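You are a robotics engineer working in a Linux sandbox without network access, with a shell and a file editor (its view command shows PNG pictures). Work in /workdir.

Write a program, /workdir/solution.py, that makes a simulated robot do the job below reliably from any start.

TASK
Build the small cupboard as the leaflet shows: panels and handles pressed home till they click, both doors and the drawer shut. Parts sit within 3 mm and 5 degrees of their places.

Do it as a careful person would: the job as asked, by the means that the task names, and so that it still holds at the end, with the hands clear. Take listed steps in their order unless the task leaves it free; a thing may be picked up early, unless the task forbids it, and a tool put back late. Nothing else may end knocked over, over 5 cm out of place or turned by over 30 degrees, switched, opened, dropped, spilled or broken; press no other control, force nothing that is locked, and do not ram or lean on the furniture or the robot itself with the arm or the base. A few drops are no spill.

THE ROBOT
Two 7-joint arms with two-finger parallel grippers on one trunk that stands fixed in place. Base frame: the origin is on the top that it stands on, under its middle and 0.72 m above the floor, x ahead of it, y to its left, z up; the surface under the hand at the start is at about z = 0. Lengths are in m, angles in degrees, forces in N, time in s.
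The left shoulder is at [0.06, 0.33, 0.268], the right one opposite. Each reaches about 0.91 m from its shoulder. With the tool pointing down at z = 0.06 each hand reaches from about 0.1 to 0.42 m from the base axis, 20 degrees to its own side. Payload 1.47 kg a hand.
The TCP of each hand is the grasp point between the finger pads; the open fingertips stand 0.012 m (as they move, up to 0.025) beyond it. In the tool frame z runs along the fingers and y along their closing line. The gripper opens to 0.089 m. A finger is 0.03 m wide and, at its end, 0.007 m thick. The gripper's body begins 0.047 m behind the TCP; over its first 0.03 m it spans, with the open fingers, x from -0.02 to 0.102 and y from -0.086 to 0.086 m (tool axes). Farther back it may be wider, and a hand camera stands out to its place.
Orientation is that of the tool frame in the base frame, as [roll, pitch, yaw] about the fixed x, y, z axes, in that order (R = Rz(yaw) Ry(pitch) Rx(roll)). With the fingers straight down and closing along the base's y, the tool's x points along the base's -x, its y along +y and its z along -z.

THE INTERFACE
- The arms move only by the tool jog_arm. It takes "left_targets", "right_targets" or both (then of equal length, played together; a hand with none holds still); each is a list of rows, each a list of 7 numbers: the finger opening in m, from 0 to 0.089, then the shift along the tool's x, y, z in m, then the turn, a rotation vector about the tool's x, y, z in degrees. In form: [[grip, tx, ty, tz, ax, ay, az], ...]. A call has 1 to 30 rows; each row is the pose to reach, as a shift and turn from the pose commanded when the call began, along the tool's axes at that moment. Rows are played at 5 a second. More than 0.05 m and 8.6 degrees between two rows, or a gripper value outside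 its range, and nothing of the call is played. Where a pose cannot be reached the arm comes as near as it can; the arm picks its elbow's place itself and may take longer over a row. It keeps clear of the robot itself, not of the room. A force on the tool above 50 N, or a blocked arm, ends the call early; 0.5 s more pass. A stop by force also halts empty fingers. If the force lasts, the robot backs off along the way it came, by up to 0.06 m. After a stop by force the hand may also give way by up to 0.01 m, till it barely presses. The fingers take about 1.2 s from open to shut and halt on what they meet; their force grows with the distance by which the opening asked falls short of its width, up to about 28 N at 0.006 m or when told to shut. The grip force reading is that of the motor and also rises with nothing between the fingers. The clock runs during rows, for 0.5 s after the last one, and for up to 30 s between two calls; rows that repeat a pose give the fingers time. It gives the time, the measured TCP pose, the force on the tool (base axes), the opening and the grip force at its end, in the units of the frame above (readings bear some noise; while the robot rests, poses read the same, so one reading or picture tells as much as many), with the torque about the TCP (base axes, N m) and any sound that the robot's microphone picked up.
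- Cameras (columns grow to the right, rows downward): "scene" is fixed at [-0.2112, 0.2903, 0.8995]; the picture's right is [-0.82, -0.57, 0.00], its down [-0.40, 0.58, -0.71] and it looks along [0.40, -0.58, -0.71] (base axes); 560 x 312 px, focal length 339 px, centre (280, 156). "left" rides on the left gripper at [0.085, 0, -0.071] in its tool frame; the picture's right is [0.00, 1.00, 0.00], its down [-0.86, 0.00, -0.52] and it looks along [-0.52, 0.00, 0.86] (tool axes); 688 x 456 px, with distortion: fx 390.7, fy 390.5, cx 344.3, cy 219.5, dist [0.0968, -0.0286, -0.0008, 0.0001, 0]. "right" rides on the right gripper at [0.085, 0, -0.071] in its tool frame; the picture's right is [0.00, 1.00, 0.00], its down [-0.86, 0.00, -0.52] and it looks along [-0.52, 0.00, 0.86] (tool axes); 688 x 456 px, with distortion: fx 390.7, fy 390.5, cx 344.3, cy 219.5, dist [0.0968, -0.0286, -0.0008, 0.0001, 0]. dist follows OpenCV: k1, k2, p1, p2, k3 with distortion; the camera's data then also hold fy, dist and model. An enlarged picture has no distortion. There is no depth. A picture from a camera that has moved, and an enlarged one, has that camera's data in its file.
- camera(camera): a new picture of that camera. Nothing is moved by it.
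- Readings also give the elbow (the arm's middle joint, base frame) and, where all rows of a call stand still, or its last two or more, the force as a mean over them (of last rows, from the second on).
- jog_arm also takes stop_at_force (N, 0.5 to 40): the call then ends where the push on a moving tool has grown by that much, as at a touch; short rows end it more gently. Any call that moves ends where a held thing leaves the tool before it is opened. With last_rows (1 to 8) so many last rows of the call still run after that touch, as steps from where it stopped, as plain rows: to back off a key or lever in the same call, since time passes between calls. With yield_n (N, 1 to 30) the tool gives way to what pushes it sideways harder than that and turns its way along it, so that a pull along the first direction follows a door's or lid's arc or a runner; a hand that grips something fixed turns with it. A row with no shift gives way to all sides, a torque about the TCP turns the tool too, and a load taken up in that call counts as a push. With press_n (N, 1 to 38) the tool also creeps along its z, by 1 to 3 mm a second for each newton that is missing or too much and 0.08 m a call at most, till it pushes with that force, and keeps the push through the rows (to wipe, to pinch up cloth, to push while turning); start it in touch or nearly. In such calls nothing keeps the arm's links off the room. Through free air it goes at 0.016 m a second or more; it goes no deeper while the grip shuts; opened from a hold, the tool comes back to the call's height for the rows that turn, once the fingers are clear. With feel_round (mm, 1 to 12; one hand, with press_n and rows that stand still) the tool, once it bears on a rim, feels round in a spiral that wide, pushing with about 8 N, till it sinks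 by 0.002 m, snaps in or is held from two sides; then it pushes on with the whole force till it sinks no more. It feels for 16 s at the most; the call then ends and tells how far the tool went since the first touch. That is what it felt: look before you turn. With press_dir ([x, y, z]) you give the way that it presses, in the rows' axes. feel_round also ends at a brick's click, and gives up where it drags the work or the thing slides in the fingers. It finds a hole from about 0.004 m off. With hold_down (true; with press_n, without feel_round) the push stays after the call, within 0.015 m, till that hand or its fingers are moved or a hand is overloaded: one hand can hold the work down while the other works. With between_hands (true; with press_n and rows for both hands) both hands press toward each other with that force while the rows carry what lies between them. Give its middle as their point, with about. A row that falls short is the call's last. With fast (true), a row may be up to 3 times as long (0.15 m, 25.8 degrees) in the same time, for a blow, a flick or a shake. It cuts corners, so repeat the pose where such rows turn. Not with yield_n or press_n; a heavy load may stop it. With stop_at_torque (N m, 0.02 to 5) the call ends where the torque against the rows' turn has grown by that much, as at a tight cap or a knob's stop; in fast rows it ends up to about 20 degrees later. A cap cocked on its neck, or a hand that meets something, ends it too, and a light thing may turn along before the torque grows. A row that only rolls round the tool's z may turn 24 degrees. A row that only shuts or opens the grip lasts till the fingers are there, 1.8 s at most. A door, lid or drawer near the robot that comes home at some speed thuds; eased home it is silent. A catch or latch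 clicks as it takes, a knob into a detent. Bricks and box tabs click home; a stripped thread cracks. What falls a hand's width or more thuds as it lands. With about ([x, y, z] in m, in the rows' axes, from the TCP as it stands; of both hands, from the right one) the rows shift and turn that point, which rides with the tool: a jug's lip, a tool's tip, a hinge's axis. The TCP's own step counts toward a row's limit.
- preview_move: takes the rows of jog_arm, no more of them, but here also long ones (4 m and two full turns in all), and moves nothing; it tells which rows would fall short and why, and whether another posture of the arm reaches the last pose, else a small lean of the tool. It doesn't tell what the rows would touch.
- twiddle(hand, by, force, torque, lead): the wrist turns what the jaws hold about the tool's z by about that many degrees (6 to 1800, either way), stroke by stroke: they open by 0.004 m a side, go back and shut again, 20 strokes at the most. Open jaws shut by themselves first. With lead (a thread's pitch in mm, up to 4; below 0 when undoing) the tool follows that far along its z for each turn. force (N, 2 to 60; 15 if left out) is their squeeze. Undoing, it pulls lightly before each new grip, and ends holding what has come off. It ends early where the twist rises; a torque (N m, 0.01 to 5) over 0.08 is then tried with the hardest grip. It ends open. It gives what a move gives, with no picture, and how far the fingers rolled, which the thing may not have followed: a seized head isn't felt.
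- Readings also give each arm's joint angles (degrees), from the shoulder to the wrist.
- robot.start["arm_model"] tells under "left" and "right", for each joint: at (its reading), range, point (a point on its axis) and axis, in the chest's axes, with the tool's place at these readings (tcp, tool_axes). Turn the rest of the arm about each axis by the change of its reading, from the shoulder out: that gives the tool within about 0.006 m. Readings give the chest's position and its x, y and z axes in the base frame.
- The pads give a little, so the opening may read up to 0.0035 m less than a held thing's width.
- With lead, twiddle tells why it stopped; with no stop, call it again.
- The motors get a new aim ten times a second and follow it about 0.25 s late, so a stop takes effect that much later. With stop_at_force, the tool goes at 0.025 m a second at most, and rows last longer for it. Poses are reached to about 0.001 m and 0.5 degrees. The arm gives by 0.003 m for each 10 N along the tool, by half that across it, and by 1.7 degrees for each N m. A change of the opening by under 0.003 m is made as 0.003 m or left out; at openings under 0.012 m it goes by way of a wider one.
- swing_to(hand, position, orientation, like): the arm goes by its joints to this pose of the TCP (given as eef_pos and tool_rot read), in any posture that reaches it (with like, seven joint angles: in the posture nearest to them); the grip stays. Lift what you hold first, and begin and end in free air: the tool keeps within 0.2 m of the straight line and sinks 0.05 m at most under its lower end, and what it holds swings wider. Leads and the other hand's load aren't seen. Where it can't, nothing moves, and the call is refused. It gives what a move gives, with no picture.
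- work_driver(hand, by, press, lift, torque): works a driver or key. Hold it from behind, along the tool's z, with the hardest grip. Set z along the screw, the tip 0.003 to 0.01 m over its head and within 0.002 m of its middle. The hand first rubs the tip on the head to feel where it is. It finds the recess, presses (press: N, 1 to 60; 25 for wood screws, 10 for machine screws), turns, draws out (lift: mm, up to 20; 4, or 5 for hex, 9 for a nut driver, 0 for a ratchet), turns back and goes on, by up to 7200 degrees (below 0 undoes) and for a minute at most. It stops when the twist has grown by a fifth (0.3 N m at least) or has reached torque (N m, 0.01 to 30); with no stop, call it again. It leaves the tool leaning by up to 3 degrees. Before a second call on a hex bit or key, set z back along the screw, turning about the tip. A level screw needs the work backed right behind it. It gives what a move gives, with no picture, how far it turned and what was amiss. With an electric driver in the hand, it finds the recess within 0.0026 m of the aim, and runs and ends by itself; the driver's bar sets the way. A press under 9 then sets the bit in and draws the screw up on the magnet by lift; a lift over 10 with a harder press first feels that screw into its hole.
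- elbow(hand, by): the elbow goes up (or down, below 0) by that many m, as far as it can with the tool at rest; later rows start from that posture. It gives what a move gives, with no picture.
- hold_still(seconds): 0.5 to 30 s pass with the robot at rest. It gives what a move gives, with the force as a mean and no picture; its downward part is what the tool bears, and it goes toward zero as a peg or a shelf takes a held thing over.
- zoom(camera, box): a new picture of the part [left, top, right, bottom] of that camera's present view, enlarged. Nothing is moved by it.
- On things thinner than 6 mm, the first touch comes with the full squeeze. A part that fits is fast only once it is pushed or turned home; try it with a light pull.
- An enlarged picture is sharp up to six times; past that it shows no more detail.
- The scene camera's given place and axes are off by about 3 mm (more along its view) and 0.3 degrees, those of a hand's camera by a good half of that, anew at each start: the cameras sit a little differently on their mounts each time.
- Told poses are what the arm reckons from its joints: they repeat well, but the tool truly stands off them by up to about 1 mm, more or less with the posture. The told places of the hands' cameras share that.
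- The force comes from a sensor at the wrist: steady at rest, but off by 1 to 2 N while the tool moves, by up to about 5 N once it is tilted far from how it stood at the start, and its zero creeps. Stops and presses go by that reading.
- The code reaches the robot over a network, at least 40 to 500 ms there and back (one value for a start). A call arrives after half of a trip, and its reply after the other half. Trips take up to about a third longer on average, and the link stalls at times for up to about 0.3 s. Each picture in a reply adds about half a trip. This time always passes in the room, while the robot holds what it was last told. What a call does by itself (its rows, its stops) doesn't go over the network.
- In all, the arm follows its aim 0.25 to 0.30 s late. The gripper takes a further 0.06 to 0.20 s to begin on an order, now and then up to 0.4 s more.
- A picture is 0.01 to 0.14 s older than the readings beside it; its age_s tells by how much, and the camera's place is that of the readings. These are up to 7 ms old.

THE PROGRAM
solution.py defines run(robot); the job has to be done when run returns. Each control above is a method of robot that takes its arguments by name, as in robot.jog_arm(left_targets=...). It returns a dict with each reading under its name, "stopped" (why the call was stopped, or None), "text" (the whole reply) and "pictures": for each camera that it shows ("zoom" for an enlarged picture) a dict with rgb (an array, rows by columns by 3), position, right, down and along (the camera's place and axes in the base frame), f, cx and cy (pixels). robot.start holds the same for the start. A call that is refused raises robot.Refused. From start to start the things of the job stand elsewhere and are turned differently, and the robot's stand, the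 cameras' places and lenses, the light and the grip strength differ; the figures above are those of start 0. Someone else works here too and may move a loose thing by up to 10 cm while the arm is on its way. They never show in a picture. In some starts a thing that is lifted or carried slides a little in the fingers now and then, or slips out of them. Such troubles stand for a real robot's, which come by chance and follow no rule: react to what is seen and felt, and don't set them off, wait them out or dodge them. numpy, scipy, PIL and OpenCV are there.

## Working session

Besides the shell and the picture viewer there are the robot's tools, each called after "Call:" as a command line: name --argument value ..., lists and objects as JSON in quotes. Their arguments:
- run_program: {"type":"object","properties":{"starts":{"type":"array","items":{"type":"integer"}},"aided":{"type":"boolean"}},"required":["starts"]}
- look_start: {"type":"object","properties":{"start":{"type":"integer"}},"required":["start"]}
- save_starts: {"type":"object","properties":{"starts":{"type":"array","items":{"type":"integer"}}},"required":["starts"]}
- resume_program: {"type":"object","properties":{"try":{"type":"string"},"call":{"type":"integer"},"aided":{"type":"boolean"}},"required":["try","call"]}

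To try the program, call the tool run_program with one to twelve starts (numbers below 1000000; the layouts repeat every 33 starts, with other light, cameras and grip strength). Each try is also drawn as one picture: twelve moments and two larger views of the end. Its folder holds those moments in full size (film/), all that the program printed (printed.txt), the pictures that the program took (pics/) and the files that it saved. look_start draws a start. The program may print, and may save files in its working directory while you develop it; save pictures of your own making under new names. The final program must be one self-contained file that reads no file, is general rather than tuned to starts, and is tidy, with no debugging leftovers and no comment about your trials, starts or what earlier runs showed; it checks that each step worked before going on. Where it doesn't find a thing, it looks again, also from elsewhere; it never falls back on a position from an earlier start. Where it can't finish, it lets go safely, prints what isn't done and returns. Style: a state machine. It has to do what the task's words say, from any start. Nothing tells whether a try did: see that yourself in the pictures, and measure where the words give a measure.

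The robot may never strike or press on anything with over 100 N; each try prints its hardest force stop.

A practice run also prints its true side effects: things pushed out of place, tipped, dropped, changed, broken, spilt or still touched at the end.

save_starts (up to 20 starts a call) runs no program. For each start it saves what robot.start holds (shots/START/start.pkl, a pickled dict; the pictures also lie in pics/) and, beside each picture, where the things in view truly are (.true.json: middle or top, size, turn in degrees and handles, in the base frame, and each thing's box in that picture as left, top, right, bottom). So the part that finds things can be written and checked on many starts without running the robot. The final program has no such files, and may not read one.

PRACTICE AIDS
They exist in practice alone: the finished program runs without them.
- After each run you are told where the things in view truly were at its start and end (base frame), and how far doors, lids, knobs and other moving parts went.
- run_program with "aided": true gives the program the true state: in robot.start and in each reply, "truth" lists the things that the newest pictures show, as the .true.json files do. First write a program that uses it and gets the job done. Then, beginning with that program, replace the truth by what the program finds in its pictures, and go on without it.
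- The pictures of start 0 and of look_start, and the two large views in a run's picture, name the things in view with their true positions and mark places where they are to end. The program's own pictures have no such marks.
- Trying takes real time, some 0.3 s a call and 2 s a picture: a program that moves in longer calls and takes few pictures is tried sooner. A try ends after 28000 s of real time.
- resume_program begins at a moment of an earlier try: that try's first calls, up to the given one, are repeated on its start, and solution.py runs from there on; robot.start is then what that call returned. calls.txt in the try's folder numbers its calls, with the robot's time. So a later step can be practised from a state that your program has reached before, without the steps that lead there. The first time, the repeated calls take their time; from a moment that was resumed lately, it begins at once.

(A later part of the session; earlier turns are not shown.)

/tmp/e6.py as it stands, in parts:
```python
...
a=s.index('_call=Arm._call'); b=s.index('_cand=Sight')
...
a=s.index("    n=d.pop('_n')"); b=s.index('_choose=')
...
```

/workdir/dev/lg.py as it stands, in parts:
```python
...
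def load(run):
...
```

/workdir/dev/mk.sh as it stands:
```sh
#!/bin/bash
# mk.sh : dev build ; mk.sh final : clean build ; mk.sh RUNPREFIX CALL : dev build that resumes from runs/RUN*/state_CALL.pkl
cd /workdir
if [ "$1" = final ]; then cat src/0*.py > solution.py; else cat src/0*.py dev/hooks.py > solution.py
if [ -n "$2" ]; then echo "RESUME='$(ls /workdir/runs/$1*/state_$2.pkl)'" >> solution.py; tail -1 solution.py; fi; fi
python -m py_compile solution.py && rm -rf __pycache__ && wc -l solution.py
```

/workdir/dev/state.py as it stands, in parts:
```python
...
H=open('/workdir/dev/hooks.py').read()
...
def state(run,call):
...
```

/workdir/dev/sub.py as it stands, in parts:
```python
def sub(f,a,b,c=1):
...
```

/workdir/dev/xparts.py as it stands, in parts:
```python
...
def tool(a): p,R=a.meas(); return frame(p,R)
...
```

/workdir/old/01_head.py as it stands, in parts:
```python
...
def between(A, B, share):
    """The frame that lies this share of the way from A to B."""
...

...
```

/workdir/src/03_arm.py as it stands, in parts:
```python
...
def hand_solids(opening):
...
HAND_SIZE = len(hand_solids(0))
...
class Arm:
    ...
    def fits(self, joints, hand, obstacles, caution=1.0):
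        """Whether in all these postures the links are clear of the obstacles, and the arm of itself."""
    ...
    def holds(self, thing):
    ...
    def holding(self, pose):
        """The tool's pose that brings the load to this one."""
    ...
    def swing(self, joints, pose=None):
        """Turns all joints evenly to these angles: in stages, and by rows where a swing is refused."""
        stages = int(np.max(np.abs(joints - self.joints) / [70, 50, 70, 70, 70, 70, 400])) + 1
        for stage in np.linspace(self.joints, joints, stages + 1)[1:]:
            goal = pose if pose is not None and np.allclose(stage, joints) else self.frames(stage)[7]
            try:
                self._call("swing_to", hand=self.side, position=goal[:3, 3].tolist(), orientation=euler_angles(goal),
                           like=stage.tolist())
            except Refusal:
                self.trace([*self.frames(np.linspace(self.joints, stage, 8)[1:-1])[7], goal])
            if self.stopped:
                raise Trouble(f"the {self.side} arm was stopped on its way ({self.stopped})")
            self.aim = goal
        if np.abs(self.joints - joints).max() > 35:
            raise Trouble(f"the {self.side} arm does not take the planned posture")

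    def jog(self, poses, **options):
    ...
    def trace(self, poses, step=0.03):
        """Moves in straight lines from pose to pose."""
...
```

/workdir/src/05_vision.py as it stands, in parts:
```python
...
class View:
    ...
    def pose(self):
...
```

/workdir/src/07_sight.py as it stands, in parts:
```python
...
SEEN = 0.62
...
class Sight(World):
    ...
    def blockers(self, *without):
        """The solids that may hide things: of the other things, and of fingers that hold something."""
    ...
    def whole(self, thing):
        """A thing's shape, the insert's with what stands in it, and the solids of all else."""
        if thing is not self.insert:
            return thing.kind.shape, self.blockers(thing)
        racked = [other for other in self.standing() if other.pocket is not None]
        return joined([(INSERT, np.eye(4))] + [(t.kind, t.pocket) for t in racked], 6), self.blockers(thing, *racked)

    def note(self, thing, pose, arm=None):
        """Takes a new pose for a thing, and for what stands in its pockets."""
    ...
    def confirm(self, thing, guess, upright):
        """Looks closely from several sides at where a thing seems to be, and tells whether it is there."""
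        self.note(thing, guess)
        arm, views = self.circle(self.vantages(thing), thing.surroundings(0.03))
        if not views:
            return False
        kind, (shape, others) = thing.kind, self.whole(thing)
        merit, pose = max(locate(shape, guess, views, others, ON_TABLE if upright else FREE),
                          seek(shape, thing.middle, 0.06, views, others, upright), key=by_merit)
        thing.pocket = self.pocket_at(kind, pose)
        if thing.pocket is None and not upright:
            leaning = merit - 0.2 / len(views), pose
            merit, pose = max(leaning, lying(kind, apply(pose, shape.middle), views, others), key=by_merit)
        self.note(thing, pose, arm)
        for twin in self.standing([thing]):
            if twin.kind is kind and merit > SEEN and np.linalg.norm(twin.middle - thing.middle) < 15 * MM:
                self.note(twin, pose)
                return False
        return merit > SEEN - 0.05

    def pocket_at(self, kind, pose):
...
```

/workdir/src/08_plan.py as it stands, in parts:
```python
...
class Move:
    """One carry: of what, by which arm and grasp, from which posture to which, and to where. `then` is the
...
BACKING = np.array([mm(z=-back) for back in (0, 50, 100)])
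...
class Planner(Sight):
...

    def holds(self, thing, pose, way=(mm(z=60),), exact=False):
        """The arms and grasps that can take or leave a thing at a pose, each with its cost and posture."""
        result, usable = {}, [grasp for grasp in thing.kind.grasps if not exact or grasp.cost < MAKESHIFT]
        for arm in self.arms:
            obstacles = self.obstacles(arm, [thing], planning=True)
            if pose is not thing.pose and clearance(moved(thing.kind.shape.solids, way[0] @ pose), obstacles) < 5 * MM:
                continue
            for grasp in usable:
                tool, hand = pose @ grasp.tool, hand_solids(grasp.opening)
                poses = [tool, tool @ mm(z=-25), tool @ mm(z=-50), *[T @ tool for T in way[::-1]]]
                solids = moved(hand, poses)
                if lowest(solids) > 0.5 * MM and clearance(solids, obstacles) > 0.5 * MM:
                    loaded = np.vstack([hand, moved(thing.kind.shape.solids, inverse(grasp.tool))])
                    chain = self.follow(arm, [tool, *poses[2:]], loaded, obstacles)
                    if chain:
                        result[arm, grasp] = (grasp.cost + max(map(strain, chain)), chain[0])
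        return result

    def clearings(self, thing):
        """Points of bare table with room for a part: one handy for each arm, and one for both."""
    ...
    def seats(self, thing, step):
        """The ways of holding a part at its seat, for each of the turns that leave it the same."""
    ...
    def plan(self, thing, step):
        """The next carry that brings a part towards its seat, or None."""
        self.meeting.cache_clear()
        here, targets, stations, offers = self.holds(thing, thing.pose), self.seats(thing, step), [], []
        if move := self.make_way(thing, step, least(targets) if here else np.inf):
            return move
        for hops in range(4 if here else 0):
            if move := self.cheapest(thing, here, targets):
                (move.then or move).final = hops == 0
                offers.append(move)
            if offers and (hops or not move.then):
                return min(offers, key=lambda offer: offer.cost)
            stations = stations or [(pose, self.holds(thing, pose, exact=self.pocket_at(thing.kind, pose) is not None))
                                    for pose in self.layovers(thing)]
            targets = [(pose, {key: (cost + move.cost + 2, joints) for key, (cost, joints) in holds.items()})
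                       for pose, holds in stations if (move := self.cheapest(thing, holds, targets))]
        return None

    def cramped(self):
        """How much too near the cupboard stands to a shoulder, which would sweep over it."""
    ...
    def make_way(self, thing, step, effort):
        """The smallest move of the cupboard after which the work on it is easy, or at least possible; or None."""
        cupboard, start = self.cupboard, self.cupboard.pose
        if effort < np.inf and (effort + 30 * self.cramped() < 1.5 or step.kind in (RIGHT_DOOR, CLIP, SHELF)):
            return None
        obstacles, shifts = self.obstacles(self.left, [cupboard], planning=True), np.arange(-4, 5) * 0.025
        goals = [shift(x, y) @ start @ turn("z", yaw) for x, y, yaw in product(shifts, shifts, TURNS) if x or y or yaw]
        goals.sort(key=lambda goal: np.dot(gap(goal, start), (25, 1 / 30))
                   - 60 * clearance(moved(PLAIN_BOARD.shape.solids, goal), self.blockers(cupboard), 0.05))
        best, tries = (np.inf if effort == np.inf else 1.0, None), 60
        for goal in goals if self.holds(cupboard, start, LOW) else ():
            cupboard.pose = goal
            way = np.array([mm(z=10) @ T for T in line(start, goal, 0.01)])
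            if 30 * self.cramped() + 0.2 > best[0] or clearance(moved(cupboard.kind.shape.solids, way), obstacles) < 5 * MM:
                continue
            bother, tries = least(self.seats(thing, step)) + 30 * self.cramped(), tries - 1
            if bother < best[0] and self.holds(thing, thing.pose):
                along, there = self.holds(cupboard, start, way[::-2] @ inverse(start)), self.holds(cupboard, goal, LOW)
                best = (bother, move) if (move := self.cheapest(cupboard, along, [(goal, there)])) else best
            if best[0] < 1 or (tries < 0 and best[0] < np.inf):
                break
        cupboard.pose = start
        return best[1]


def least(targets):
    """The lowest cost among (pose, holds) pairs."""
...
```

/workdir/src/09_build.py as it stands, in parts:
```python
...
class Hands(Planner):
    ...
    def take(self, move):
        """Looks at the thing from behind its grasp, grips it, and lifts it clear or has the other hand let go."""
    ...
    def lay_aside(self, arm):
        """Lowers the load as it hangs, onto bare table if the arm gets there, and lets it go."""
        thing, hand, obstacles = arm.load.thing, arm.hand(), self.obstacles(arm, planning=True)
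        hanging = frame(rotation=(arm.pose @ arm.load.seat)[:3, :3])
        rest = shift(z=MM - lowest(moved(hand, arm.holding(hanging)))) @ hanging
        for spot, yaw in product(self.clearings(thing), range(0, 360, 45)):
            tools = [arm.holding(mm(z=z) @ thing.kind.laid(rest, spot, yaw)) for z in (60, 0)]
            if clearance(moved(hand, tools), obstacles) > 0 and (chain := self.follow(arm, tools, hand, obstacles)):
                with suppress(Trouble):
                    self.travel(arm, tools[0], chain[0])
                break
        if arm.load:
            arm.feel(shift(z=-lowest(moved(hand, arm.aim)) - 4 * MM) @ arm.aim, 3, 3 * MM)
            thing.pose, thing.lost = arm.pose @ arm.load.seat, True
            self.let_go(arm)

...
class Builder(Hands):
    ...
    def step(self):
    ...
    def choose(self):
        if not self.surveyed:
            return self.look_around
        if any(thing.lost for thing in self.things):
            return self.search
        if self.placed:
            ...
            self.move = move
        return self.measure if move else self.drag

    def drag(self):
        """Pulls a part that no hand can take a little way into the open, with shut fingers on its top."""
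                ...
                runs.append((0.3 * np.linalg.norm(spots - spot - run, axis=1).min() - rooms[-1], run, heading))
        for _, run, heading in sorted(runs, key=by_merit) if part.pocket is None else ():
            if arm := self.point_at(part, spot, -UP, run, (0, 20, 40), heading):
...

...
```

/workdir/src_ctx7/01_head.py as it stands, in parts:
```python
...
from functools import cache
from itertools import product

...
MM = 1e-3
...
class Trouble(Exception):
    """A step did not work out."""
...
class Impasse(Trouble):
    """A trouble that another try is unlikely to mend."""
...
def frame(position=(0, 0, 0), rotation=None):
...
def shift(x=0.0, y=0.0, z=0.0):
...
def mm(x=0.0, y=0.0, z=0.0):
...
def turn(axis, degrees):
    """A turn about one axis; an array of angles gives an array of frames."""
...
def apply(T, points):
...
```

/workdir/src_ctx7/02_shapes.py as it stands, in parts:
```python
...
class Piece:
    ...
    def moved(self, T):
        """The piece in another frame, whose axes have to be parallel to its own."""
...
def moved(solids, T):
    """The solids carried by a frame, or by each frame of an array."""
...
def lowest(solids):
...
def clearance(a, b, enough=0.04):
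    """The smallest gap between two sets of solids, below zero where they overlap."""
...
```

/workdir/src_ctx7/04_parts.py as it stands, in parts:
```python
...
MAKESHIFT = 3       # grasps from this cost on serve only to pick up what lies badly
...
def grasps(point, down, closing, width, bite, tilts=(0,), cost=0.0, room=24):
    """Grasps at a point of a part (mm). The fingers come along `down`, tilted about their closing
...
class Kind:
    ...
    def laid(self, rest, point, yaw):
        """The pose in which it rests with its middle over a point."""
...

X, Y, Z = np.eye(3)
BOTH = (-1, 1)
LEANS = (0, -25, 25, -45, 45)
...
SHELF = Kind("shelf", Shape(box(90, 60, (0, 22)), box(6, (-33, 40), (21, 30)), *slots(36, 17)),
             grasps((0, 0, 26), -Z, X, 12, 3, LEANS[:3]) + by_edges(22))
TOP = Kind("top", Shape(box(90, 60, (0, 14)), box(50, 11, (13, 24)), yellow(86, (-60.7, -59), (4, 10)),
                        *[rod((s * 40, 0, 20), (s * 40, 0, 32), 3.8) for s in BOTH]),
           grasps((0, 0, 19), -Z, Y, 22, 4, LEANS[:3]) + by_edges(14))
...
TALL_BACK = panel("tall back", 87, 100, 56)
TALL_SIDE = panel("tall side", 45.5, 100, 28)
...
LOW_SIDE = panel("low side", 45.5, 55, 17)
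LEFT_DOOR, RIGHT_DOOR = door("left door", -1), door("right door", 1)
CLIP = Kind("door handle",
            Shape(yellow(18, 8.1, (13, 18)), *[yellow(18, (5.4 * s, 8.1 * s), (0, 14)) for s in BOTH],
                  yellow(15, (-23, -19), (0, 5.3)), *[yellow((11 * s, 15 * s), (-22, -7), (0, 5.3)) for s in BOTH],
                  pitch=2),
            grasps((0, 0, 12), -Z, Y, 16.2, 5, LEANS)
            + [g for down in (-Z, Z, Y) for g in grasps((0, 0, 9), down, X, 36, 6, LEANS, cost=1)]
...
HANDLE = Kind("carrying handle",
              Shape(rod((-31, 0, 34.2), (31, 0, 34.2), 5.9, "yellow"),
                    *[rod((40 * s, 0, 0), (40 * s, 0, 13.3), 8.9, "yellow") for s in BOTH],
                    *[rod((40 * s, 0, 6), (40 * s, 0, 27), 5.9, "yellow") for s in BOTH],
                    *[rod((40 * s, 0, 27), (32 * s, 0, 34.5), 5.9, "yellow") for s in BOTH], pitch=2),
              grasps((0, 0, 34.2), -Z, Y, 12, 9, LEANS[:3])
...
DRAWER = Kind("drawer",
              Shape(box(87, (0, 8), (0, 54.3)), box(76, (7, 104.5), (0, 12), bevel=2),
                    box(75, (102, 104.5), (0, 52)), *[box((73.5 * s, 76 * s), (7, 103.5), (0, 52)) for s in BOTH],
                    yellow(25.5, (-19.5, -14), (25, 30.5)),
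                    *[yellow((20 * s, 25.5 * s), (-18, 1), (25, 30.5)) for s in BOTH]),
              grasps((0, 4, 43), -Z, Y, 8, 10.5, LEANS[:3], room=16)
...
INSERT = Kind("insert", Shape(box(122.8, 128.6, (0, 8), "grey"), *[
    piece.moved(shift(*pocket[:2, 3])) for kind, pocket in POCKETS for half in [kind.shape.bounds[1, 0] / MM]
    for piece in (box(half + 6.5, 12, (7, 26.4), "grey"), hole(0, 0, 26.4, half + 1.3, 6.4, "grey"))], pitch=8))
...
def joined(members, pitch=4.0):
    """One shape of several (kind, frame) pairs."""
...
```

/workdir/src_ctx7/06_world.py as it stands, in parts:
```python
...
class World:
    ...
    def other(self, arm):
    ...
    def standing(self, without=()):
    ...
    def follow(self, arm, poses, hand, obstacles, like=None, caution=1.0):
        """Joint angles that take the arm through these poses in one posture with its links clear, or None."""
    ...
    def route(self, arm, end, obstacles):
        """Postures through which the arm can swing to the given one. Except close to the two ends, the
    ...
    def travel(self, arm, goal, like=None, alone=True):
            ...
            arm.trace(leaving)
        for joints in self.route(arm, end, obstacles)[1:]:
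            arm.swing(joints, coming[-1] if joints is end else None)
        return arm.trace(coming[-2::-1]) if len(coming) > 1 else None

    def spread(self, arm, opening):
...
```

```bash
cd /workdir && awk '/right door is not where/{f=1} f{print; n++} n>42{exit}' runs/030_start177/out.txt | cut -c1-200; grep -h 'observe insert' runs/029*/out.txt runs/030*/out.txt | grep -o 'q[0-9.]*' | sort | tr '\n' ' '; cat dev/f.py
```

```text
Trouble: the right door is not where it was.
  v76 find insert [0.2 0.7 0. ] [ 0.   0.  -0.2] q0.69
  v76 seek insert 382.7 235.5 0.0 y-72.5 t0.0 q0.69
  v79 confirm insert [ 0.1 -0.3  0. ] [ 0.  0. -0.] q0.47
  v79 seek insert 382.4 235.3 0.0 y-72.6 t0.0 q0.47
  confirm insert False 382.4 235.3 0.0 y-72.6 t0.0 False err [ 0.4 -0.8] -0.6
  v82 find insert [0.4 0.5 0. ] [ 0.   0.  -0.3] q0.46
  v82 seek insert 382.5 235.3 0.0 y-72.7 t0.0 q0.46
  v85 confirm insert [-0.5 -0.2  0. ] [0.  0.  0.1] q0.45
  v85 seek insert 382.2 235.7 0.0 y-72.6 t0.0 q0.45
  confirm insert False 382.2 235.7 0.0 y-72.6 t0.0 False err [ 0.1 -0.9] -0.6
  v91 cand 0.94 insert 383,235,-73 | 0.89 insert 383,234,107 | 0.65 insert 381,234,-166
  v94 confirm insert [-0.1  0.4  0. ] [ 0.  0. -0.] q0.49
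  v94 seek insert 383.1 235.0 0.0 y-72.6 t0.0 q0.49
  confirm insert False 383.1 235.0 0.0 y-72.6 t0.0 False err [ 1.  -0.3] -0.6
  v97 confirm insert [-0.9 -0.4  0. ] [ 0.  0. -0.] q0.08
  v97 seek insert 383.0 235.0 -0.0 y-72.4 t0.0 q0.48
  confirm insert False 383.0 235.0 -0.0 y-72.4 t0.0 False err [ 1.  -0.3] -0.4
  v100 confirm insert [0.2 1.1 0. ] [0.  0.  0.2] q-0.05
  v100 seek insert 382.9 235.8 -0.0 y-72.6 t0.0 q0.66
  confirm insert True 382.9 235.8 -0.0 y-72.6 t0.0 False err [ 0.1 -0.2] -0.6
  v103 find right door [-32.2 -63.7   7. ] [-10.8 -12.1   0.8] q0.62
  v103 seek right door 100.1 105.6 4.5 y-99.2 t89.7 q0.85
  v106 confirm right door [-0.3  0.3  0.8] [-0.2  0.2 -0.4] q0.93
  v106 seek right door 100.9 105.8 4.1 y-99.4 t89.9 q0.93
  v106 lying right door 101.2 106.0 5.0 y-99.5 t90.0 q0.83
  confirm right door True 100.9 105.8 4.1 y-99.4 t89.9 False err [0.3 0.6] -0.4 tilt 90/90
  v107 r observe cupboard [-0.  -0.1  0. ] [ 0.  0. -0.] q0.91 err [0.3 0.4] -0.3 
  v107 check cupboard [-0.   0.3 -0.5] [0.  0.  0.5] q0.87
   truth: cup [-0.3 -0.4] -0.3 | left pink [-44.3 -52.4  71. ] y0 t0
#568 t1363 PLAN right door right g31 cost 8.3 final False q [ 81  17   0 135   0  27 -88] -> [ 33 -24   0 139  36  51 103] THEN g0
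  v108 l observe cupboard [-0.5  0.6  0. ] [ 0.   0.  -0.1] q0.96 err [-0.3  1.1] -0.3 
#575 t1394 PLAN right door right g31 cost 8.1 final False q [ 81  17   0 135   0  27 -88] -> [ 33 -24   0 139  36  51 103] THEN g0
  v109 r observe right door [-0.2 -0.  -0.6] [ 0.  -0.1  0. ] q0.92 err [0.  0.6] -0.3 tilt 90/90 
  v110 l observe right door [-1.8 -1.9  0.4] [-0.2  0.  -0. ] q0.77 err [-1.9 -1. ] -0.2 tilt 57/56 
   #609 l sound z132.0 F[ 0.2 -0.1  0.6] w10.0  
   #610 l sound z123.6 F[0.4 0.  0.5] w10.0  
   #611 l sound z117.6 F[ 0.4 -0.1  0.8] w10.0 row 6: F 
      sounded -0.4 applied 0.0
   #616 l lower z117.7 F[0.  0.1 0.9] w10.0 row 6: F 
      h7.7 (0.0 0.0)
   #619 l lower z109.8 F[ 0.2 -0.3  0.4] w10.0 row 9: F 
      h-0.2 (0.0 -1.6)
q0.42 q0.60 q0.73 q0.74 q0.77 q0.78 q0.78 q0.80 q0.81 q0.81 q0.82 q0.83 q0.84 q0.84 q0.84 q0.85 q0.86 q0.87 q0.88 q0.88 q0.88 q0.88 q0.89 q0.90 q0.90 q0.90 q0.90 q0.90 q0.91 q0.91 q0.91 q0.91 q0.91 q0.92 q0.93 q0.96 # f.py RUN cols scale idx.. : pictures with the best recorded fit drawn
exec(open('/workdir/dev/lg.py').read().split("if __name__")[0])
L=load(sys.argv[1]); ims=[]; idx=[int(a) for a in sys.argv[4:]]
for i in idx:
    e=L[abs(i)]; v=V(e); im=v.rgb[:,:,::-1].copy()
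    if e['fits'] and i>0:
        for name in {f[3] for f in e['fits']}:
            T,q,P,_=max([f for f in e['fits'] if f[3]==name],key=lambda f:f[1])
            draw(v,joined(cup(e)[1]) if name=='cupboard' else KINDS[name].shape,T,im=im,colour=(0,0,255) if name!='cupboard' else (255,128,0))
    ims.append(im)
sheet(ims,int(sys.argv[2]),float(sys.argv[3]),labels=['%d %s'%(i,L[abs(i)]['who'][-1]) for i in idx])
```

```bash
cd /workdir && cp -r src src_ctx8 && cat dev/sub.py && cat > /tmp/e1.py <<'EOF'
exec(open('/workdir/dev/sub.py').read())
sub('src/01_head.py','from itertools import product','from itertools import permutations, product')
sub('src/04_parts.py','''X, Y, Z = np.eye(3)
''','''@cache
def spare_grasps(kind):
    """Grasps all around a part's main piece, for when it lies so badly that none of its own fits."""
    solids, result = kind.shape.solids, []
    middle, axes, half = solids[0, :3] / MM, solids[0, 3:12].reshape(3, 3), (solids[0, 12:15] + solids[0, 15]) / MM
    for (i, j, k), s, bite in product(permutations(range(3)), BOTH, (9, 18)):
        for along in between(-half[k], half[k], 14) if half[i] < 30 else ():
            result += grasps(middle - s * half[j] * axes[j] + along * axes[k], s * axes[j], axes[i], 2 * half[i],
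                             bite, (*LEANS, -65, 65), MAKESHIFT + 18 / bite, 12)
    return [g for g in result if clearance(moved(hand_solids(g.width + 2 * MM), g.tool), solids) > 0
            and clearance(moved(hand_solids(g.opening), g.tool), solids) > 0]


X, Y, Z = np.eye(3)
''')
sub('src/03_arm.py','''        """Turns all joints evenly to these angles: in stages, and by rows where a swing is refused."""''',
'''        """Turns all joints evenly to these angles: in stages, and by rows where a swing is refused. Tells
        whether the arm has taken that posture."""''')
sub('src/03_arm.py','''        if np.abs(self.joints - joints).max() > 35:
            raise Trouble(f"the {self.side} arm does not take the planned posture")
''','''        return np.abs(self.joints - joints).max() < 35
''')
sub('src/06_world.py','''        for joints in self.route(arm, end, obstacles)[1:]:
            arm.swing(joints, coming[-1] if joints is end else None)
        return arm.trace(coming[-2::-1]) if len(coming) > 1 else None
''','''        for _ in range(3):
            if (all(arm.swing(joints, coming[-1] if joints is end else None)
                    for joints in self.route(arm, end, obstacles)[1:])
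                    or arm.aim is coming[-1] and self.follow(arm, coming[::-1], hand, obstacles, arm.joints, 0.5)):
                return arm.trace(coming[-2::-1]) if len(coming) > 1 else None
        raise Trouble(f"the {arm.side} arm does not take the planned posture")
''')
sub('src/07_sight.py','''        racked = [other for other in self.standing() if other.pocket is not None]
        return joined([(INSERT, np.eye(4))] + [(t.kind, t.pocket) for t in racked], 6), self.blockers(thing, *racked)
''','''        racked = [other for other in self.standing() if other.pocket is not None]
        members = [(other.kind, other.pocket) for other in racked if not other.lost]
        return joined([(INSERT, np.eye(4))] + members, 6), self.blockers(thing, *racked)
''')
sub('src/07_sight.py','''        return merit > SEEN - 0.05
''','''        return merit > SEEN - (0.15 if upright else 0.05)
''')
sub('src/08_plan.py','''    def holds(self, thing, pose, way=(mm(z=60),), exact=False):
        """The arms and grasps that can take or leave a thing at a pose, each with its cost and posture."""
        result, usable = {}, [grasp for grasp in thing.kind.grasps if not exact or grasp.cost < MAKESHIFT]
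''','''    def holds(self, thing, pose, way=(mm(z=60),), exact=False, among=None):
        """The arms and grasps that can take or leave a thing at a pose, each with its cost and posture."""
        result, usable = {}, [grasp for grasp in among or thing.kind.grasps if not exact or grasp.cost < MAKESHIFT]
''')
sub('src/09_build.py','''        """Lowers the load as it hangs, onto bare table if the arm gets there, and lets it go."""
        thing, hand, obstacles = arm.load.thing, arm.hand(), self.obstacles(arm, planning=True)
        hanging = frame(rotation=(arm.pose @ arm.load.seat)[:3, :3])
        rest = shift(z=MM - lowest(moved(hand, arm.holding(hanging)))) @ hanging
        for spot, yaw in product(self.clearings(thing), range(0, 360, 45)):
            tools = [arm.holding(mm(z=z) @ thing.kind.laid(rest, spot, yaw)) for z in (60, 0)]
''','''        """Lets the load go on bare table, as low as the grasp allows; failing that, on what is under it."""
        thing, kind, obstacles = arm.load.thing, arm.load.thing.kind, self.obstacles(arm, planning=True)
        hand = np.vstack([hand_solids(arm.load.grasp.opening), arm.hand()[HAND_SIZE:]])
        rests = [turn("x", tilt) @ turn("z", yaw) @ rest @ twin for tilt, yaw, rest, twin in product(
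            (0, 45, 65, 90), (0, 90, 180, 270), kind.rests() if thing is not self.cupboard else (), kind.twins)]
        rests = [shift(z=MM - lowest(moved(hand, arm.holding(rest)))) @ rest for rest in rests]
        rests.sort(key=lambda rest: apply(rest, kind.shape.middle)[2] + 3 * lowest(moved(kind.shape.solids, rest)))
        for rest, spot, yaw in product(rests[:10], self.clearings(thing), range(0, 360, 45)):
            tools = [arm.holding(mm(z=z) @ kind.laid(rest, spot, yaw)) for z in (60, 0)]
''')
sub('src/09_build.py','''        return self.measure if move else self.drag

''','''        return self.measure if move else self.rescue

    def rescue(self):
        """Takes a part that lies badly by whatever grasp fits, and lays it on bare table."""
        part, others, offers = self.part, self.blockers(self.part), []
        if part.pocket is not None:
            raise Impasse(f"no hand can bring the {part.kind.name} to its seat")
        downward = [grasp for grasp in spare_grasps(part.kind) if (part.pose @ grasp.tool)[2, 2] < 0]
        for (arm, grasp), (cost, joints) in self.holds(part, part.pose, among=downward).items():
            room = clearance(moved(hand_solids(grasp.opening), part.pose @ grasp.tool @ BACKING), others, 6 * MM)
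            cost += 2 * self.failures[part, arm, grasp] - 0.5 * room / MM
            offers.append((cost, Move(part, arm, grasp, joints, None, None, cost)))
        if not offers:
            return self.drag
        self.move = min(offers, key=by_merit)[1]
        self.take(self.move)
        self.lay_aside(self.move.arm)
        raise Trouble(f"the {part.kind.name} lay so badly that it had to be laid out anew")

''')
sub('src/09_build.py','''sorted(runs, key=by_merit) if part.pocket is None else ():''','''sorted(runs, key=by_merit):''')
EOF
python /tmp/e1.py && cat > dev/t38.py <<'EOF'
# t38.py RUN CALL : rescue offers
exec(open('/workdir/dev/state.py').read())
t=time.time()
for k in (TALL_BACK,TALL_SIDE,LOW_SIDE,LEFT_DOOR,SHELF,TOP,CLIP,HANDLE,DRAWER): print(k.name,len(spare_grasps(k)),'%.1f'%(time.time()-t),end='; ')
for run,call in zip(sys.argv[1::2],sys.argv[2::2]):
    b=state(run,call); part=min([t for t in b.things if t.kind is b.step.kind],key=lambda t:t.pocket is not None); t=time.time()
    down=[g for g in spare_grasps(part.kind) if (part.pose@g.tool)[2,2]<0]; H=b.holds(part,part.pose,among=down); others=b.blockers(part)
    O=[(c-0.5*(r:=clearance(moved(hand_solids(g.opening),part.pose@g.tool@BACKING),others,.006))/MM,r*1000,a.side,np.int32(g.tool[:3,3]*1000),np.round((part.pose@g.tool)[:3,2],1)) for (a,g),(c,q) in H.items()]
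    print('\n',len(down),len(H),'%.1fs'%(time.time()-t)); [print(o) for o in sorted(O,key=by_merit)[:4]]
EOF
python dev/t38.py 030_start180 115 030_start182 226
```

```text
def sub(f,a,b,c=1):
    f='/workdir/'+f; s=open(f).read(); assert s.count(a)>=1,(f,a); assert c!=1 or s.count(a)==1,('several',f,a); open(f,'w').write(s.replace(a,b))
tall back 940 1.4; tall side 716 2.4; low side 660 3.5; left door 710 4.6; shelf 1072 6.2; top 1072 7.8; door handle 170 8.3; carrying handle 340 9.0; drawer 690 10.8; 
 356 15 1.6s
(np.float64(4.6398483234436), np.float64(5.4025071228767105), 'left', array([-52,   0,  13], dtype=int32), array([ 0.9,  0.1, -0.4]))
(np.float64(4.7166410791644235), np.float64(5.4025071228767105), 'left', array([-52,   0,  13], dtype=int32), array([ 0.9,  0.1, -0.4]))
(np.float64(4.975173402723484), np.float64(4.750058364212682), 'left', array([-52,   0,  27], dtype=int32), array([ 0.9,  0.1, -0.4]))
(np.float64(5.052346540349557), np.float64(4.750058364212682), 'left', array([-52,   0,  27], dtype=int32), array([ 0.9,  0.1, -0.4]))

 352 74 1.7s
(np.float64(3.1179579176807923), np.float64(5.108417360943093), 'left', array([53,  0, 64], dtype=int32), array([ 0.1,  0.9, -0.3]))
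(np.float64(3.1559749821059766), 6.0, 'left', array([62,  0, 90], dtype=int32), array([ 0.1,  0.9, -0.3]))
(np.float64(3.456767191286683), np.float64(4.916195634219718), 'left', array([52,  0, 79], dtype=int32), array([ 0.2,  0.8, -0.6]))
(np.float64(3.6320692949162847), 6.0, 'right', array([62,  0, 90], dtype=int32), array([ 0.1,  0.9, -0.3]))
```

```bash
cd /workdir && dev/mk.sh 030_start180 115 && echo "STOP={0:2}" >> solution.py
```

```text
RESUME='/workdir/runs/030_start180/state_115.pkl'
2587 solution.py
```

Call:
resume_program --try "030_start180" --call 115 --aided true

```text
start 180: the program ran to its end; ended at 569 s after 118 calls; force stops 0; side effects: none; picture: runs/031_start180/film.png
truly, at the start (base frame, m): small cupboard plinth middle [0.413, -0.278, 0.014], turned -1.0 degrees; left small pink door middle [0.272, 0.062, 0.065], turned -110.0 degrees; right small pink door middle [0.23, -0.055, 0.065], turned -110.0 degrees; small drawer middle [0.44, -0.767, 0.027], turned 176.0 degrees; tall back panel middle [0.355, -0.034, 0.066], turned -110.0 degrees; tall side panel middle [0.324, 0.043, 0.066], turned 160.0 degrees; tall side panel middle [0.282, -0.074, 0.066], turned 160.0 degrees; door handle middle [0.221, -0.266, 0.009], turned -54.0 degrees; door handle middle [0.152, -0.633, 0.009], turned 69.0 degrees; small cupboard shelf middle [0.212, -0.511, 0.015], turned -8.0 degrees; low back panel middle [0.199, 0.022, 0.044], turned -110.0 degrees; low side panel middle [0.168, 0.099, 0.044], turned 160.0 degrees; low side panel middle [0.127, -0.018, 0.044], turned 160.0 degrees; small cupboard top middle [0.424, -0.52, 0.016], turned 68.0 degrees; carrying handle middle [0.116, -0.783, 0.008], turned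 -106.0 degrees; packing insert middle [0.251, 0.003, 0.014], turned -110.0 degrees
truly, at the end (base frame, m): small cupboard plinth middle [0.414, -0.278, 0.014], turned -1.0 degrees; left small pink door middle [0.272, 0.062, 0.065], turned -110.0 degrees; right small pink door middle [0.221, -0.051, 0.065], turned -110.0 degrees; small drawer middle [0.44, -0.767, 0.027], turned 176.0 degrees; tall back panel middle [0.415, -0.226, 0.072], turned 179.0 degrees; tall side panel middle [0.324, 0.043, 0.066], turned 160.0 degrees; tall side panel middle [0.332, -0.277, 0.072], turned 179.0 degrees; door handle middle [0.221, -0.266, 0.009], turned -54.0 degrees; door handle middle [0.152, -0.633, 0.009], turned 69.0 degrees; small cupboard shelf middle [0.212, -0.511, 0.015], turned -8.0 degrees; low back panel middle [0.2, 0.022, 0.044], turned -110.0 degrees; low side panel middle [0.169, 0.099, 0.044], turned 160.0 degrees; low side panel middle [0.127, -0.018, 0.044], turned 160.0 degrees; small cupboard top middle [0.424, -0.52, 0.016], turned 68.0 degrees; carrying handle middle [0.116, -0.783, 0.008], turned -106.0 degrees
in 1 troubles 2 Not done: tall side, left door, right door, door handle, door handle, shelf, low back, low calls 233 clock 569 real 743 cpu 280 views 14
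```

```bash
cd /workdir; cat runs/031_start180/out.txt | cut -c1-200; dev/mk.sh 030_start182 226 && echo "STOP={0:4}" >> solution.py
```

```text
#115 t0 NOPLAN here 0
  v0 l observe tall side [7.1 1.  2. ] [-0.  -5.   2.6] q0.83 err [2.6 1.2] -5.2 tilt 117/117 
Trouble: the left arm cannot get at the tall side.
#125 t286 NOPLAN here 0
  v1 r observe tall side [-7.1 -0.4 -0.7] [ 0.   2.9 -1.5] q0.89 err [-2.1  0.7] -2.0 tilt 117/117 
  v2 r observe tall side [0.6 0.4 0.8] [-0.  -1.5  0.8] q0.63 err [-2.8  1.1] -3.7 tilt 117/117 
   #150 r feel z80.4 F[ 0.6  1.4 -2.1] w9.9 row 22: F 
Trouble: the tall side lay so badly that it had to be laid out anew.
  v5 find tall side [18.2 23.5 -5.4] [ -1.    0.  -45.4] q0.89
  v5 seek tall side -35.1 -706.7 5.4 y90.3 t90.6 q0.90
  v8 confirm tall side [-0.5 -0.7 -0.4] [-0.5  0.1  1. ] q0.94
  v8 seek tall side -35.4 -707.2 4.7 y-89.7 t90.1 q0.94
  v8 lying tall side -35.5 -707.2 5.0 y90.3 t90.0 q0.95
  confirm tall side True -35.5 -707.2 5.0 y90.3 t90.0 False err [0.1 0. ] -6.7 tilt 90/90
  v9 r observe cupboard [-0.1 -0.2  0. ] [ 0.  0. -0.] q0.95 err [ 1.2 -0.8] -0.4 
   truth: cup [ 1.1 -0.8] -0.4 | tall back [ 0.1 52.  72. ] y-180 t0
#175 t423 PLAN tall side right g30 cost 8.4 final False q [-107    5    0  150    0   24   71] -> [ 34 -30   0 145  29  45  97] THEN g0
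  v10 l observe cupboard [-0.9  0.1  0. ] [0.  0.  0.2] q0.94 err [ 0.3 -0.6] -0.3 
#183 t453 PLAN tall side right g30 cost 8.2 final False q [-107    5    0  150    0   24   71] -> [ 34 -30   0 145  29  45  97] THEN g0
  v11 r observe tall side [-0.2  0.  -0.2] [0. 0. 0.] q0.97 err [-0.1  0. ] -6.6 tilt 90/90 
  v12 l observe tall side [ 0.8  0.3 -1.1] [ 0.4 -0.  -0. ] q0.71 err [ 0.1 -0.2] 19.8 tilt 62/62 
   #214 l sound z134.9 F[ 0.2 -0.1 -0.8] w9.9  
   #215 l sound z127.1 F[-0.1  0.2 -0.7] w9.9  
   #216 l sound z120.9 F[0.1 0.  0.7] w9.9 row 6: F 
      sounded -0.4 applied 0.0
   #221 l lower z113.7 F[0.  0.3 0.5] w9.9 row 10: F 
      h0.4 (0.0 0.0)
   #222 l press z113.6 F[-0.2  0.7  5.3] w9.9  
   #223 l press z112.8 F[ 1.7 -2.5 10.7] w9.9  snap
   #224 l press z113.1 F[-0.2 -0.1 -2.9] w9.9  
The tall side is in.
  v13 l observe cupboard [0.7 0.6 0. ] [0.  0.  0.1] q0.96 err [ 0. -0.] -0.1 
   truth: cup [ 0. -0.] -0.1 | tall side [-82.   -0.4  72. ] y-180 t0
Not done: tall side, left door, right door, door handle, door handle, shelf, low back, low side, low side, top, carrying handle, drawer
END calls 233 clock 569 real 743 cpu 280 views 14
RESUME='/workdir/runs/030_start182/state_226.pkl'
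2587 solution.py
```

View /workdir/runs/031_start180/film.png

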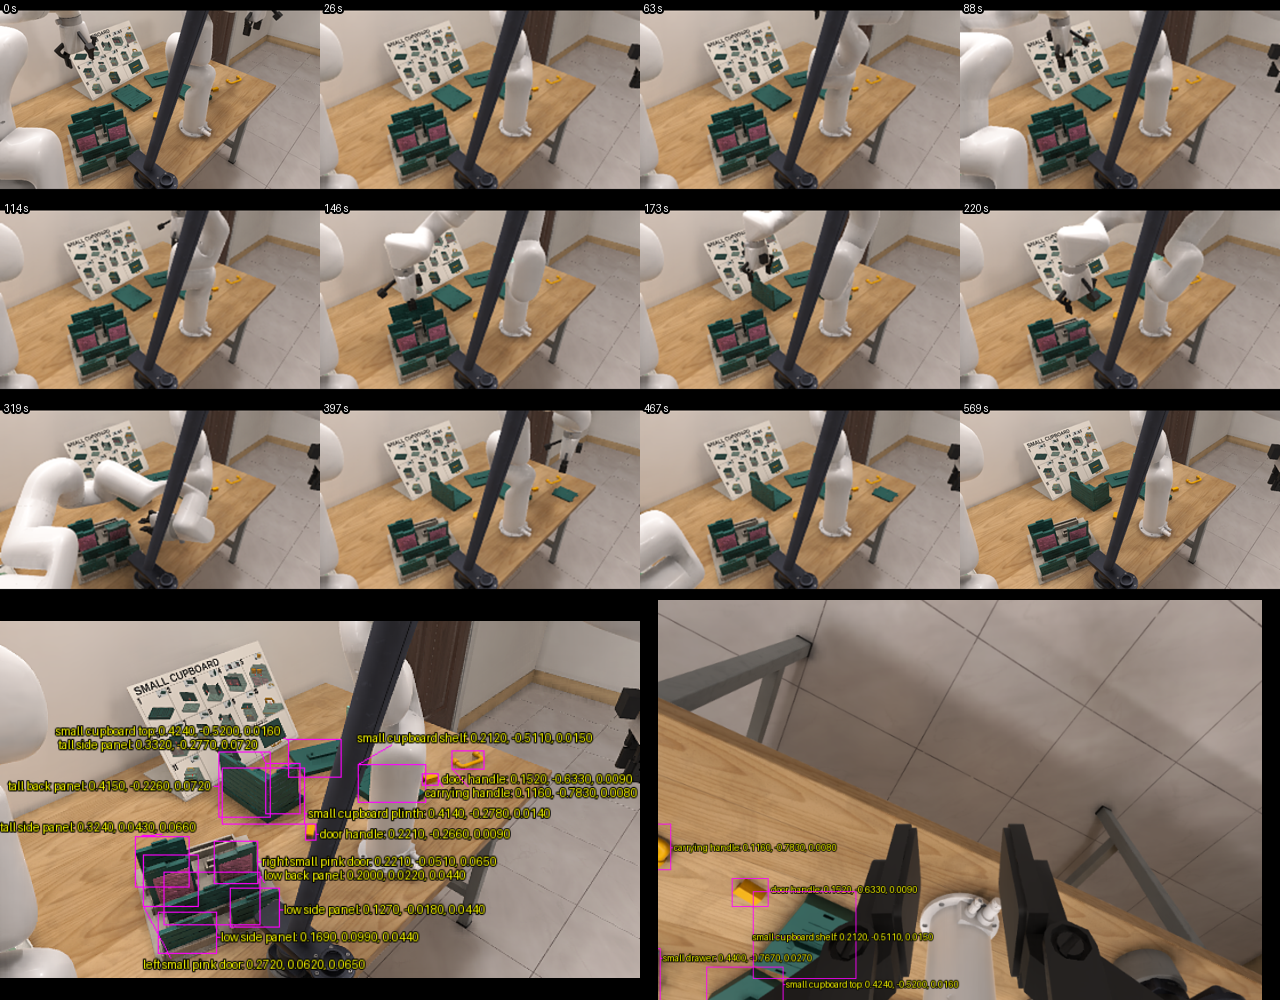

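Call:
resume_program --try "030_start182" --call 226 --aided true

```text
start 182: the program ran to its end; ended at 786 s after 104 calls; force stops 0; side effects: none; picture: runs/032_start182/film.png
truly, at the start (base frame, m): small cupboard plinth middle [0.461, -0.142, 0.014], turned -80.0 degrees; left small pink door middle [0.225, 0.176, 0.065], turned -83.0 degrees; right small pink door middle [0.241, 0.053, 0.065], turned -83.0 degrees; small drawer middle [0.48, -0.617, 0.027], turned 159.0 degrees; tall back panel middle [0.342, 0.128, 0.066], turned -83.0 degrees; tall side panel middle [0.28, 0.182, 0.066], turned -173.0 degrees; tall side panel middle [0.295, 0.059, 0.066], turned -173.0 degrees; door handle middle [0.07, -0.487, 0.009], turned 144.0 degrees; door handle middle [0.179, -0.501, 0.009], turned -150.0 degrees; small cupboard shelf middle [0.244, -0.319, 0.015], turned -74.0 degrees; low back panel middle [0.179, 0.107, 0.044], turned -83.0 degrees; low side panel middle [0.116, 0.162, 0.044], turned -173.0 degrees; low side panel middle [0.132, 0.039, 0.044], turned -173.0 degrees; small cupboard top middle [0.435, -0.403, 0.016], turned -89.0 degrees; carrying handle middle [0.296, -0.487, 0.008], turned -89.0 degrees; small cupboard leaflet middle [0.664, -0.211, 0.133], turned -91.0 degrees
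truly, at the end (base frame, m): small cupboard plinth middle [0.463, -0.141, 0.014], turned -80.0 degrees; left small pink door middle [0.404, -0.108, 0.071], turned -80.0 degrees; right small pink door middle [0.23, 0.053, 0.065], turned -83.0 degrees; small drawer middle [0.48, -0.617, 0.027], turned 159.0 degrees; tall back panel middle [0.514, -0.132, 0.072], turned -80.0 degrees; tall side panel middle [0.477, -0.222, 0.072], turned 100.0 degrees; tall side panel middle [0.449, -0.061, 0.072], turned -80.0 degrees; door handle middle [0.07, -0.487, 0.009], turned 144.0 degrees; door handle middle [0.179, -0.501, 0.009], turned -150.0 degrees; small cupboard shelf middle [0.244, -0.319, 0.015], turned -74.0 degrees; low back panel middle [0.178, 0.108, 0.044], turned -83.0 degrees; low side panel middle [0.116, 0.162, 0.044], turned -173.0 degrees; low side panel middle [0.132, 0.039, 0.044], turned -173.0 degrees; small cupboard top middle [0.435, -0.403, 0.016], turned -89.0 degrees; carrying handle middle [0.296, -0.487, 0.008], turned -89.0 degrees
in 1 troubles 1 Not done: right door, door handle, door handle, shelf, low back, low side, low side, top,  calls 330 clock 786 real 518 cpu 93 views 11
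```

```bash
cd /workdir; cat runs/032_start182/out.txt | cut -c1-200
```

```text
#226 t0 NOPLAN here 0
  v0 l observe left door [ 0.1  1.1 -0.4] [ 0.1 -0.4 -1.1] q0.84 err [-1.1  0.3] -1.2 tilt 21/22 
   #245 l feel z110.4 F[ 0.2 -0.8  0.2] w0.0 row 7: the held thing left the tool; the commanded pose is now the mea 
Trouble: the left door slipped out of the fingers.
  v3 find left door [-30.4  -6.3  11.7] [  0.2   1.4 -44.4] q0.90
  v3 seek left door 431.7 263.1 4.9 y91.2 t89.6 q0.90
  v6 confirm left door [ 0.4 -0.4 -0.2] [ 0.4 -0.1 -0.9] q0.88
  v6 seek left door 431.6 263.5 4.7 y91.0 t90.1 q0.84
  v6 lying left door 431.5 263.7 5.3 y91.0 t90.0 q0.86
  confirm left door True 431.5 263.7 5.3 y91.0 t90.0 False err [0.6 0.2] 0.0 tilt 90/90
  v7 l observe cupboard [1.1 0.3 0. ] [ 0.   0.  -0.1] q0.89 err [0.1 0.6] 0.3 
   truth: cup [0.6 0. ] 0.3 | tall side [82.4  0.7 72. ] y-180 t0 | tall side [-82.2   0.3  72. ] y0 t0
#268 t641 PLAN left door right g14 cost 8.3 final False q [  56   68    0   45    0   66 -124] -> [ 33 -24   0 139  36  51 103] THEN g3
  v8 r observe left door [ 0.1  0.  -0.4] [0.  0.2 0. ] q0.95 err [0.9 0.2] 0.2 tilt 90/90 
  v9 l observe left door [-0.2 -1.1  0.4] [-0.3 -0.   0. ] q0.84 err [ 0.8 -0.6] 0.0 tilt 56/57 
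   #304 l sound z131.7 F[ 0.5 -0.9 -0.4] w9.9  
   #305 l sound z124.0 F[ 0.7 -0.6 -0.2] w9.9  
   #306 l sound z118.3 F[ 0.3 -0.5  0.3] w9.9 row 6: F 
      sounded 0.3 applied 0.0
   #311 l lower z114.8 F[ 0.4 -1.   0. ] w9.9 row 8: F 
      h4.8 (0.0 0.0)
   #312 l lower z114.8 F[ 0.3 -0.7  0.2] w9.9 row 3: F 
      h4.8 (0.0 0.0)
   #313 l lower z114.8 F[ 0.6 -0.7  0. ] w9.9 row 4: F 
      h4.8 (0.0 0.0)
   #316 l lower z118.2 F[ 0.7 -0.4  0.1] w9.9 row 6: F 
      h8.2 (0.0 -1.6)
   #318 l lower z118.1 F[ 0.2 -0.6  0.2] w9.9 row 6: F 
      h8.1 (0.0 1.6)
   #321 l lower z110.0 F[ 0.7 -0.8  0.2] w9.9 row 10: F 
      h0.0 (-1.8 0.0)
The left door is in.
  v10 l observe cupboard [-1.1 -0.4  0. ] [0.  0.  0.1] q0.80 err [-0.   0.1] 0.3 
  v10 check cupboard [-0.2 -0.  -0. ] [0. 0. 0.] q0.66
   truth: cup [0.1 0. ] 0.3 | left pink [-42.7 -52.4  71. ] y0 t0
Not done: right door, door handle, door handle, shelf, low back, low side, low side, top, carrying handle, drawer
END calls 330 clock 786 real 518 cpu 93 views 11
```

```bash
cd /workdir && cat > /tmp/e2.py <<'EOF'
exec(open('/workdir/dev/sub.py').read())
sub('src/08_plan.py','''        if move := self.make_way(thing, step, least(targets) if here else np.inf):
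''','''        blocked = not here and clearance(thing.solids, self.cupboard.solids, 0.2) < 0.1
        if move := self.make_way(thing, step, np.inf if blocked else least(targets)):
''')
sub('src/08_plan.py','''            if 30 * self.cramped() + 0.2 > best[0] or clearance(moved(cupboard.kind.shape.solids, way), obstacles) < 5 * MM:
                continue
            bother, tries = least(self.seats(thing, step)) + 30 * self.cramped(), tries - 1
            if bother < best[0] and self.holds(thing, thing.pose):
''','''            if (30 * self.cramped() + 0.2 > best[0] or clearance(moved(cupboard.kind.shape.solids, way), obstacles) < 5 * MM
                    or not self.holds(thing, thing.pose)):
                continue
            bother, tries = least(self.seats(thing, step)) + 30 * self.cramped(), tries - 1
            if bother < best[0]:
''')
EOF
python /tmp/e2.py; cat dev/dryall.sh; (timeout 500 python dev/dry.py 3 16 > /tmp/a.txt 2>&1 & timeout 500 python dev/dry.py 22 30 > /tmp/b.txt 2>&1; wait); cut -c1-400 /tmp/a.txt /tmp/b.txt
```

```text
#!/bin/bash
export OMP_NUM_THREADS=1 OPENBLAS_NUM_THREADS=1; cd /workdir
(python -W ignore dev/dry.py $(seq $1 2 $2) > /tmp/a.txt & python -W ignore dev/dry.py $(seq $(($1+1)) 2 $2) > /tmp/b.txt; wait); cat /tmp/a.txt /tmp/b.txt | sed 's/calls.*slow [0-9.]*//' | cut -c1-150 > /tmp/c.txt
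 3 R10cup(56,90)>R R R R10 R10 R10 R10 R R L R R R>R Rcup(56,20)>R F4(55,-19) z0.47 t97| left 0 calls 459 t994 views 54 vias 13 slow 0.2 cpu 58
16 Lcup(56,20)>L Lcup(36,45)>R R R R R R R R R R R R>R R F4(55,-19) z0.65 t97| left 0 calls 432 t934 views 51 vias 1 slow 0.1 cpu 49
22 L L L L L R ? R L R R10 R L>R Rcup(51,0)>R F2(45,-19) z0.56 t97| left 0 calls 426 t916 views 52 vias 8 slow 0.3 cpu 52 
      NODOORPOKE
30 L L L L R ? ? R R10 L18 L10 L L>L Lcup(8,20)>R10 F1(55,19) z0.44 t97| left 0 calls 403 t858 views 50 vias 8 slow 0.7 cpu 29
```

```bash
cd /workdir && grep -n "NODOORPOKE\|'?'" dev/dry.py | cut -c1-330; dev/mk.sh
```

```text
53:                    s.robot.note('NODOORPOKE')
2588 solution.py
```

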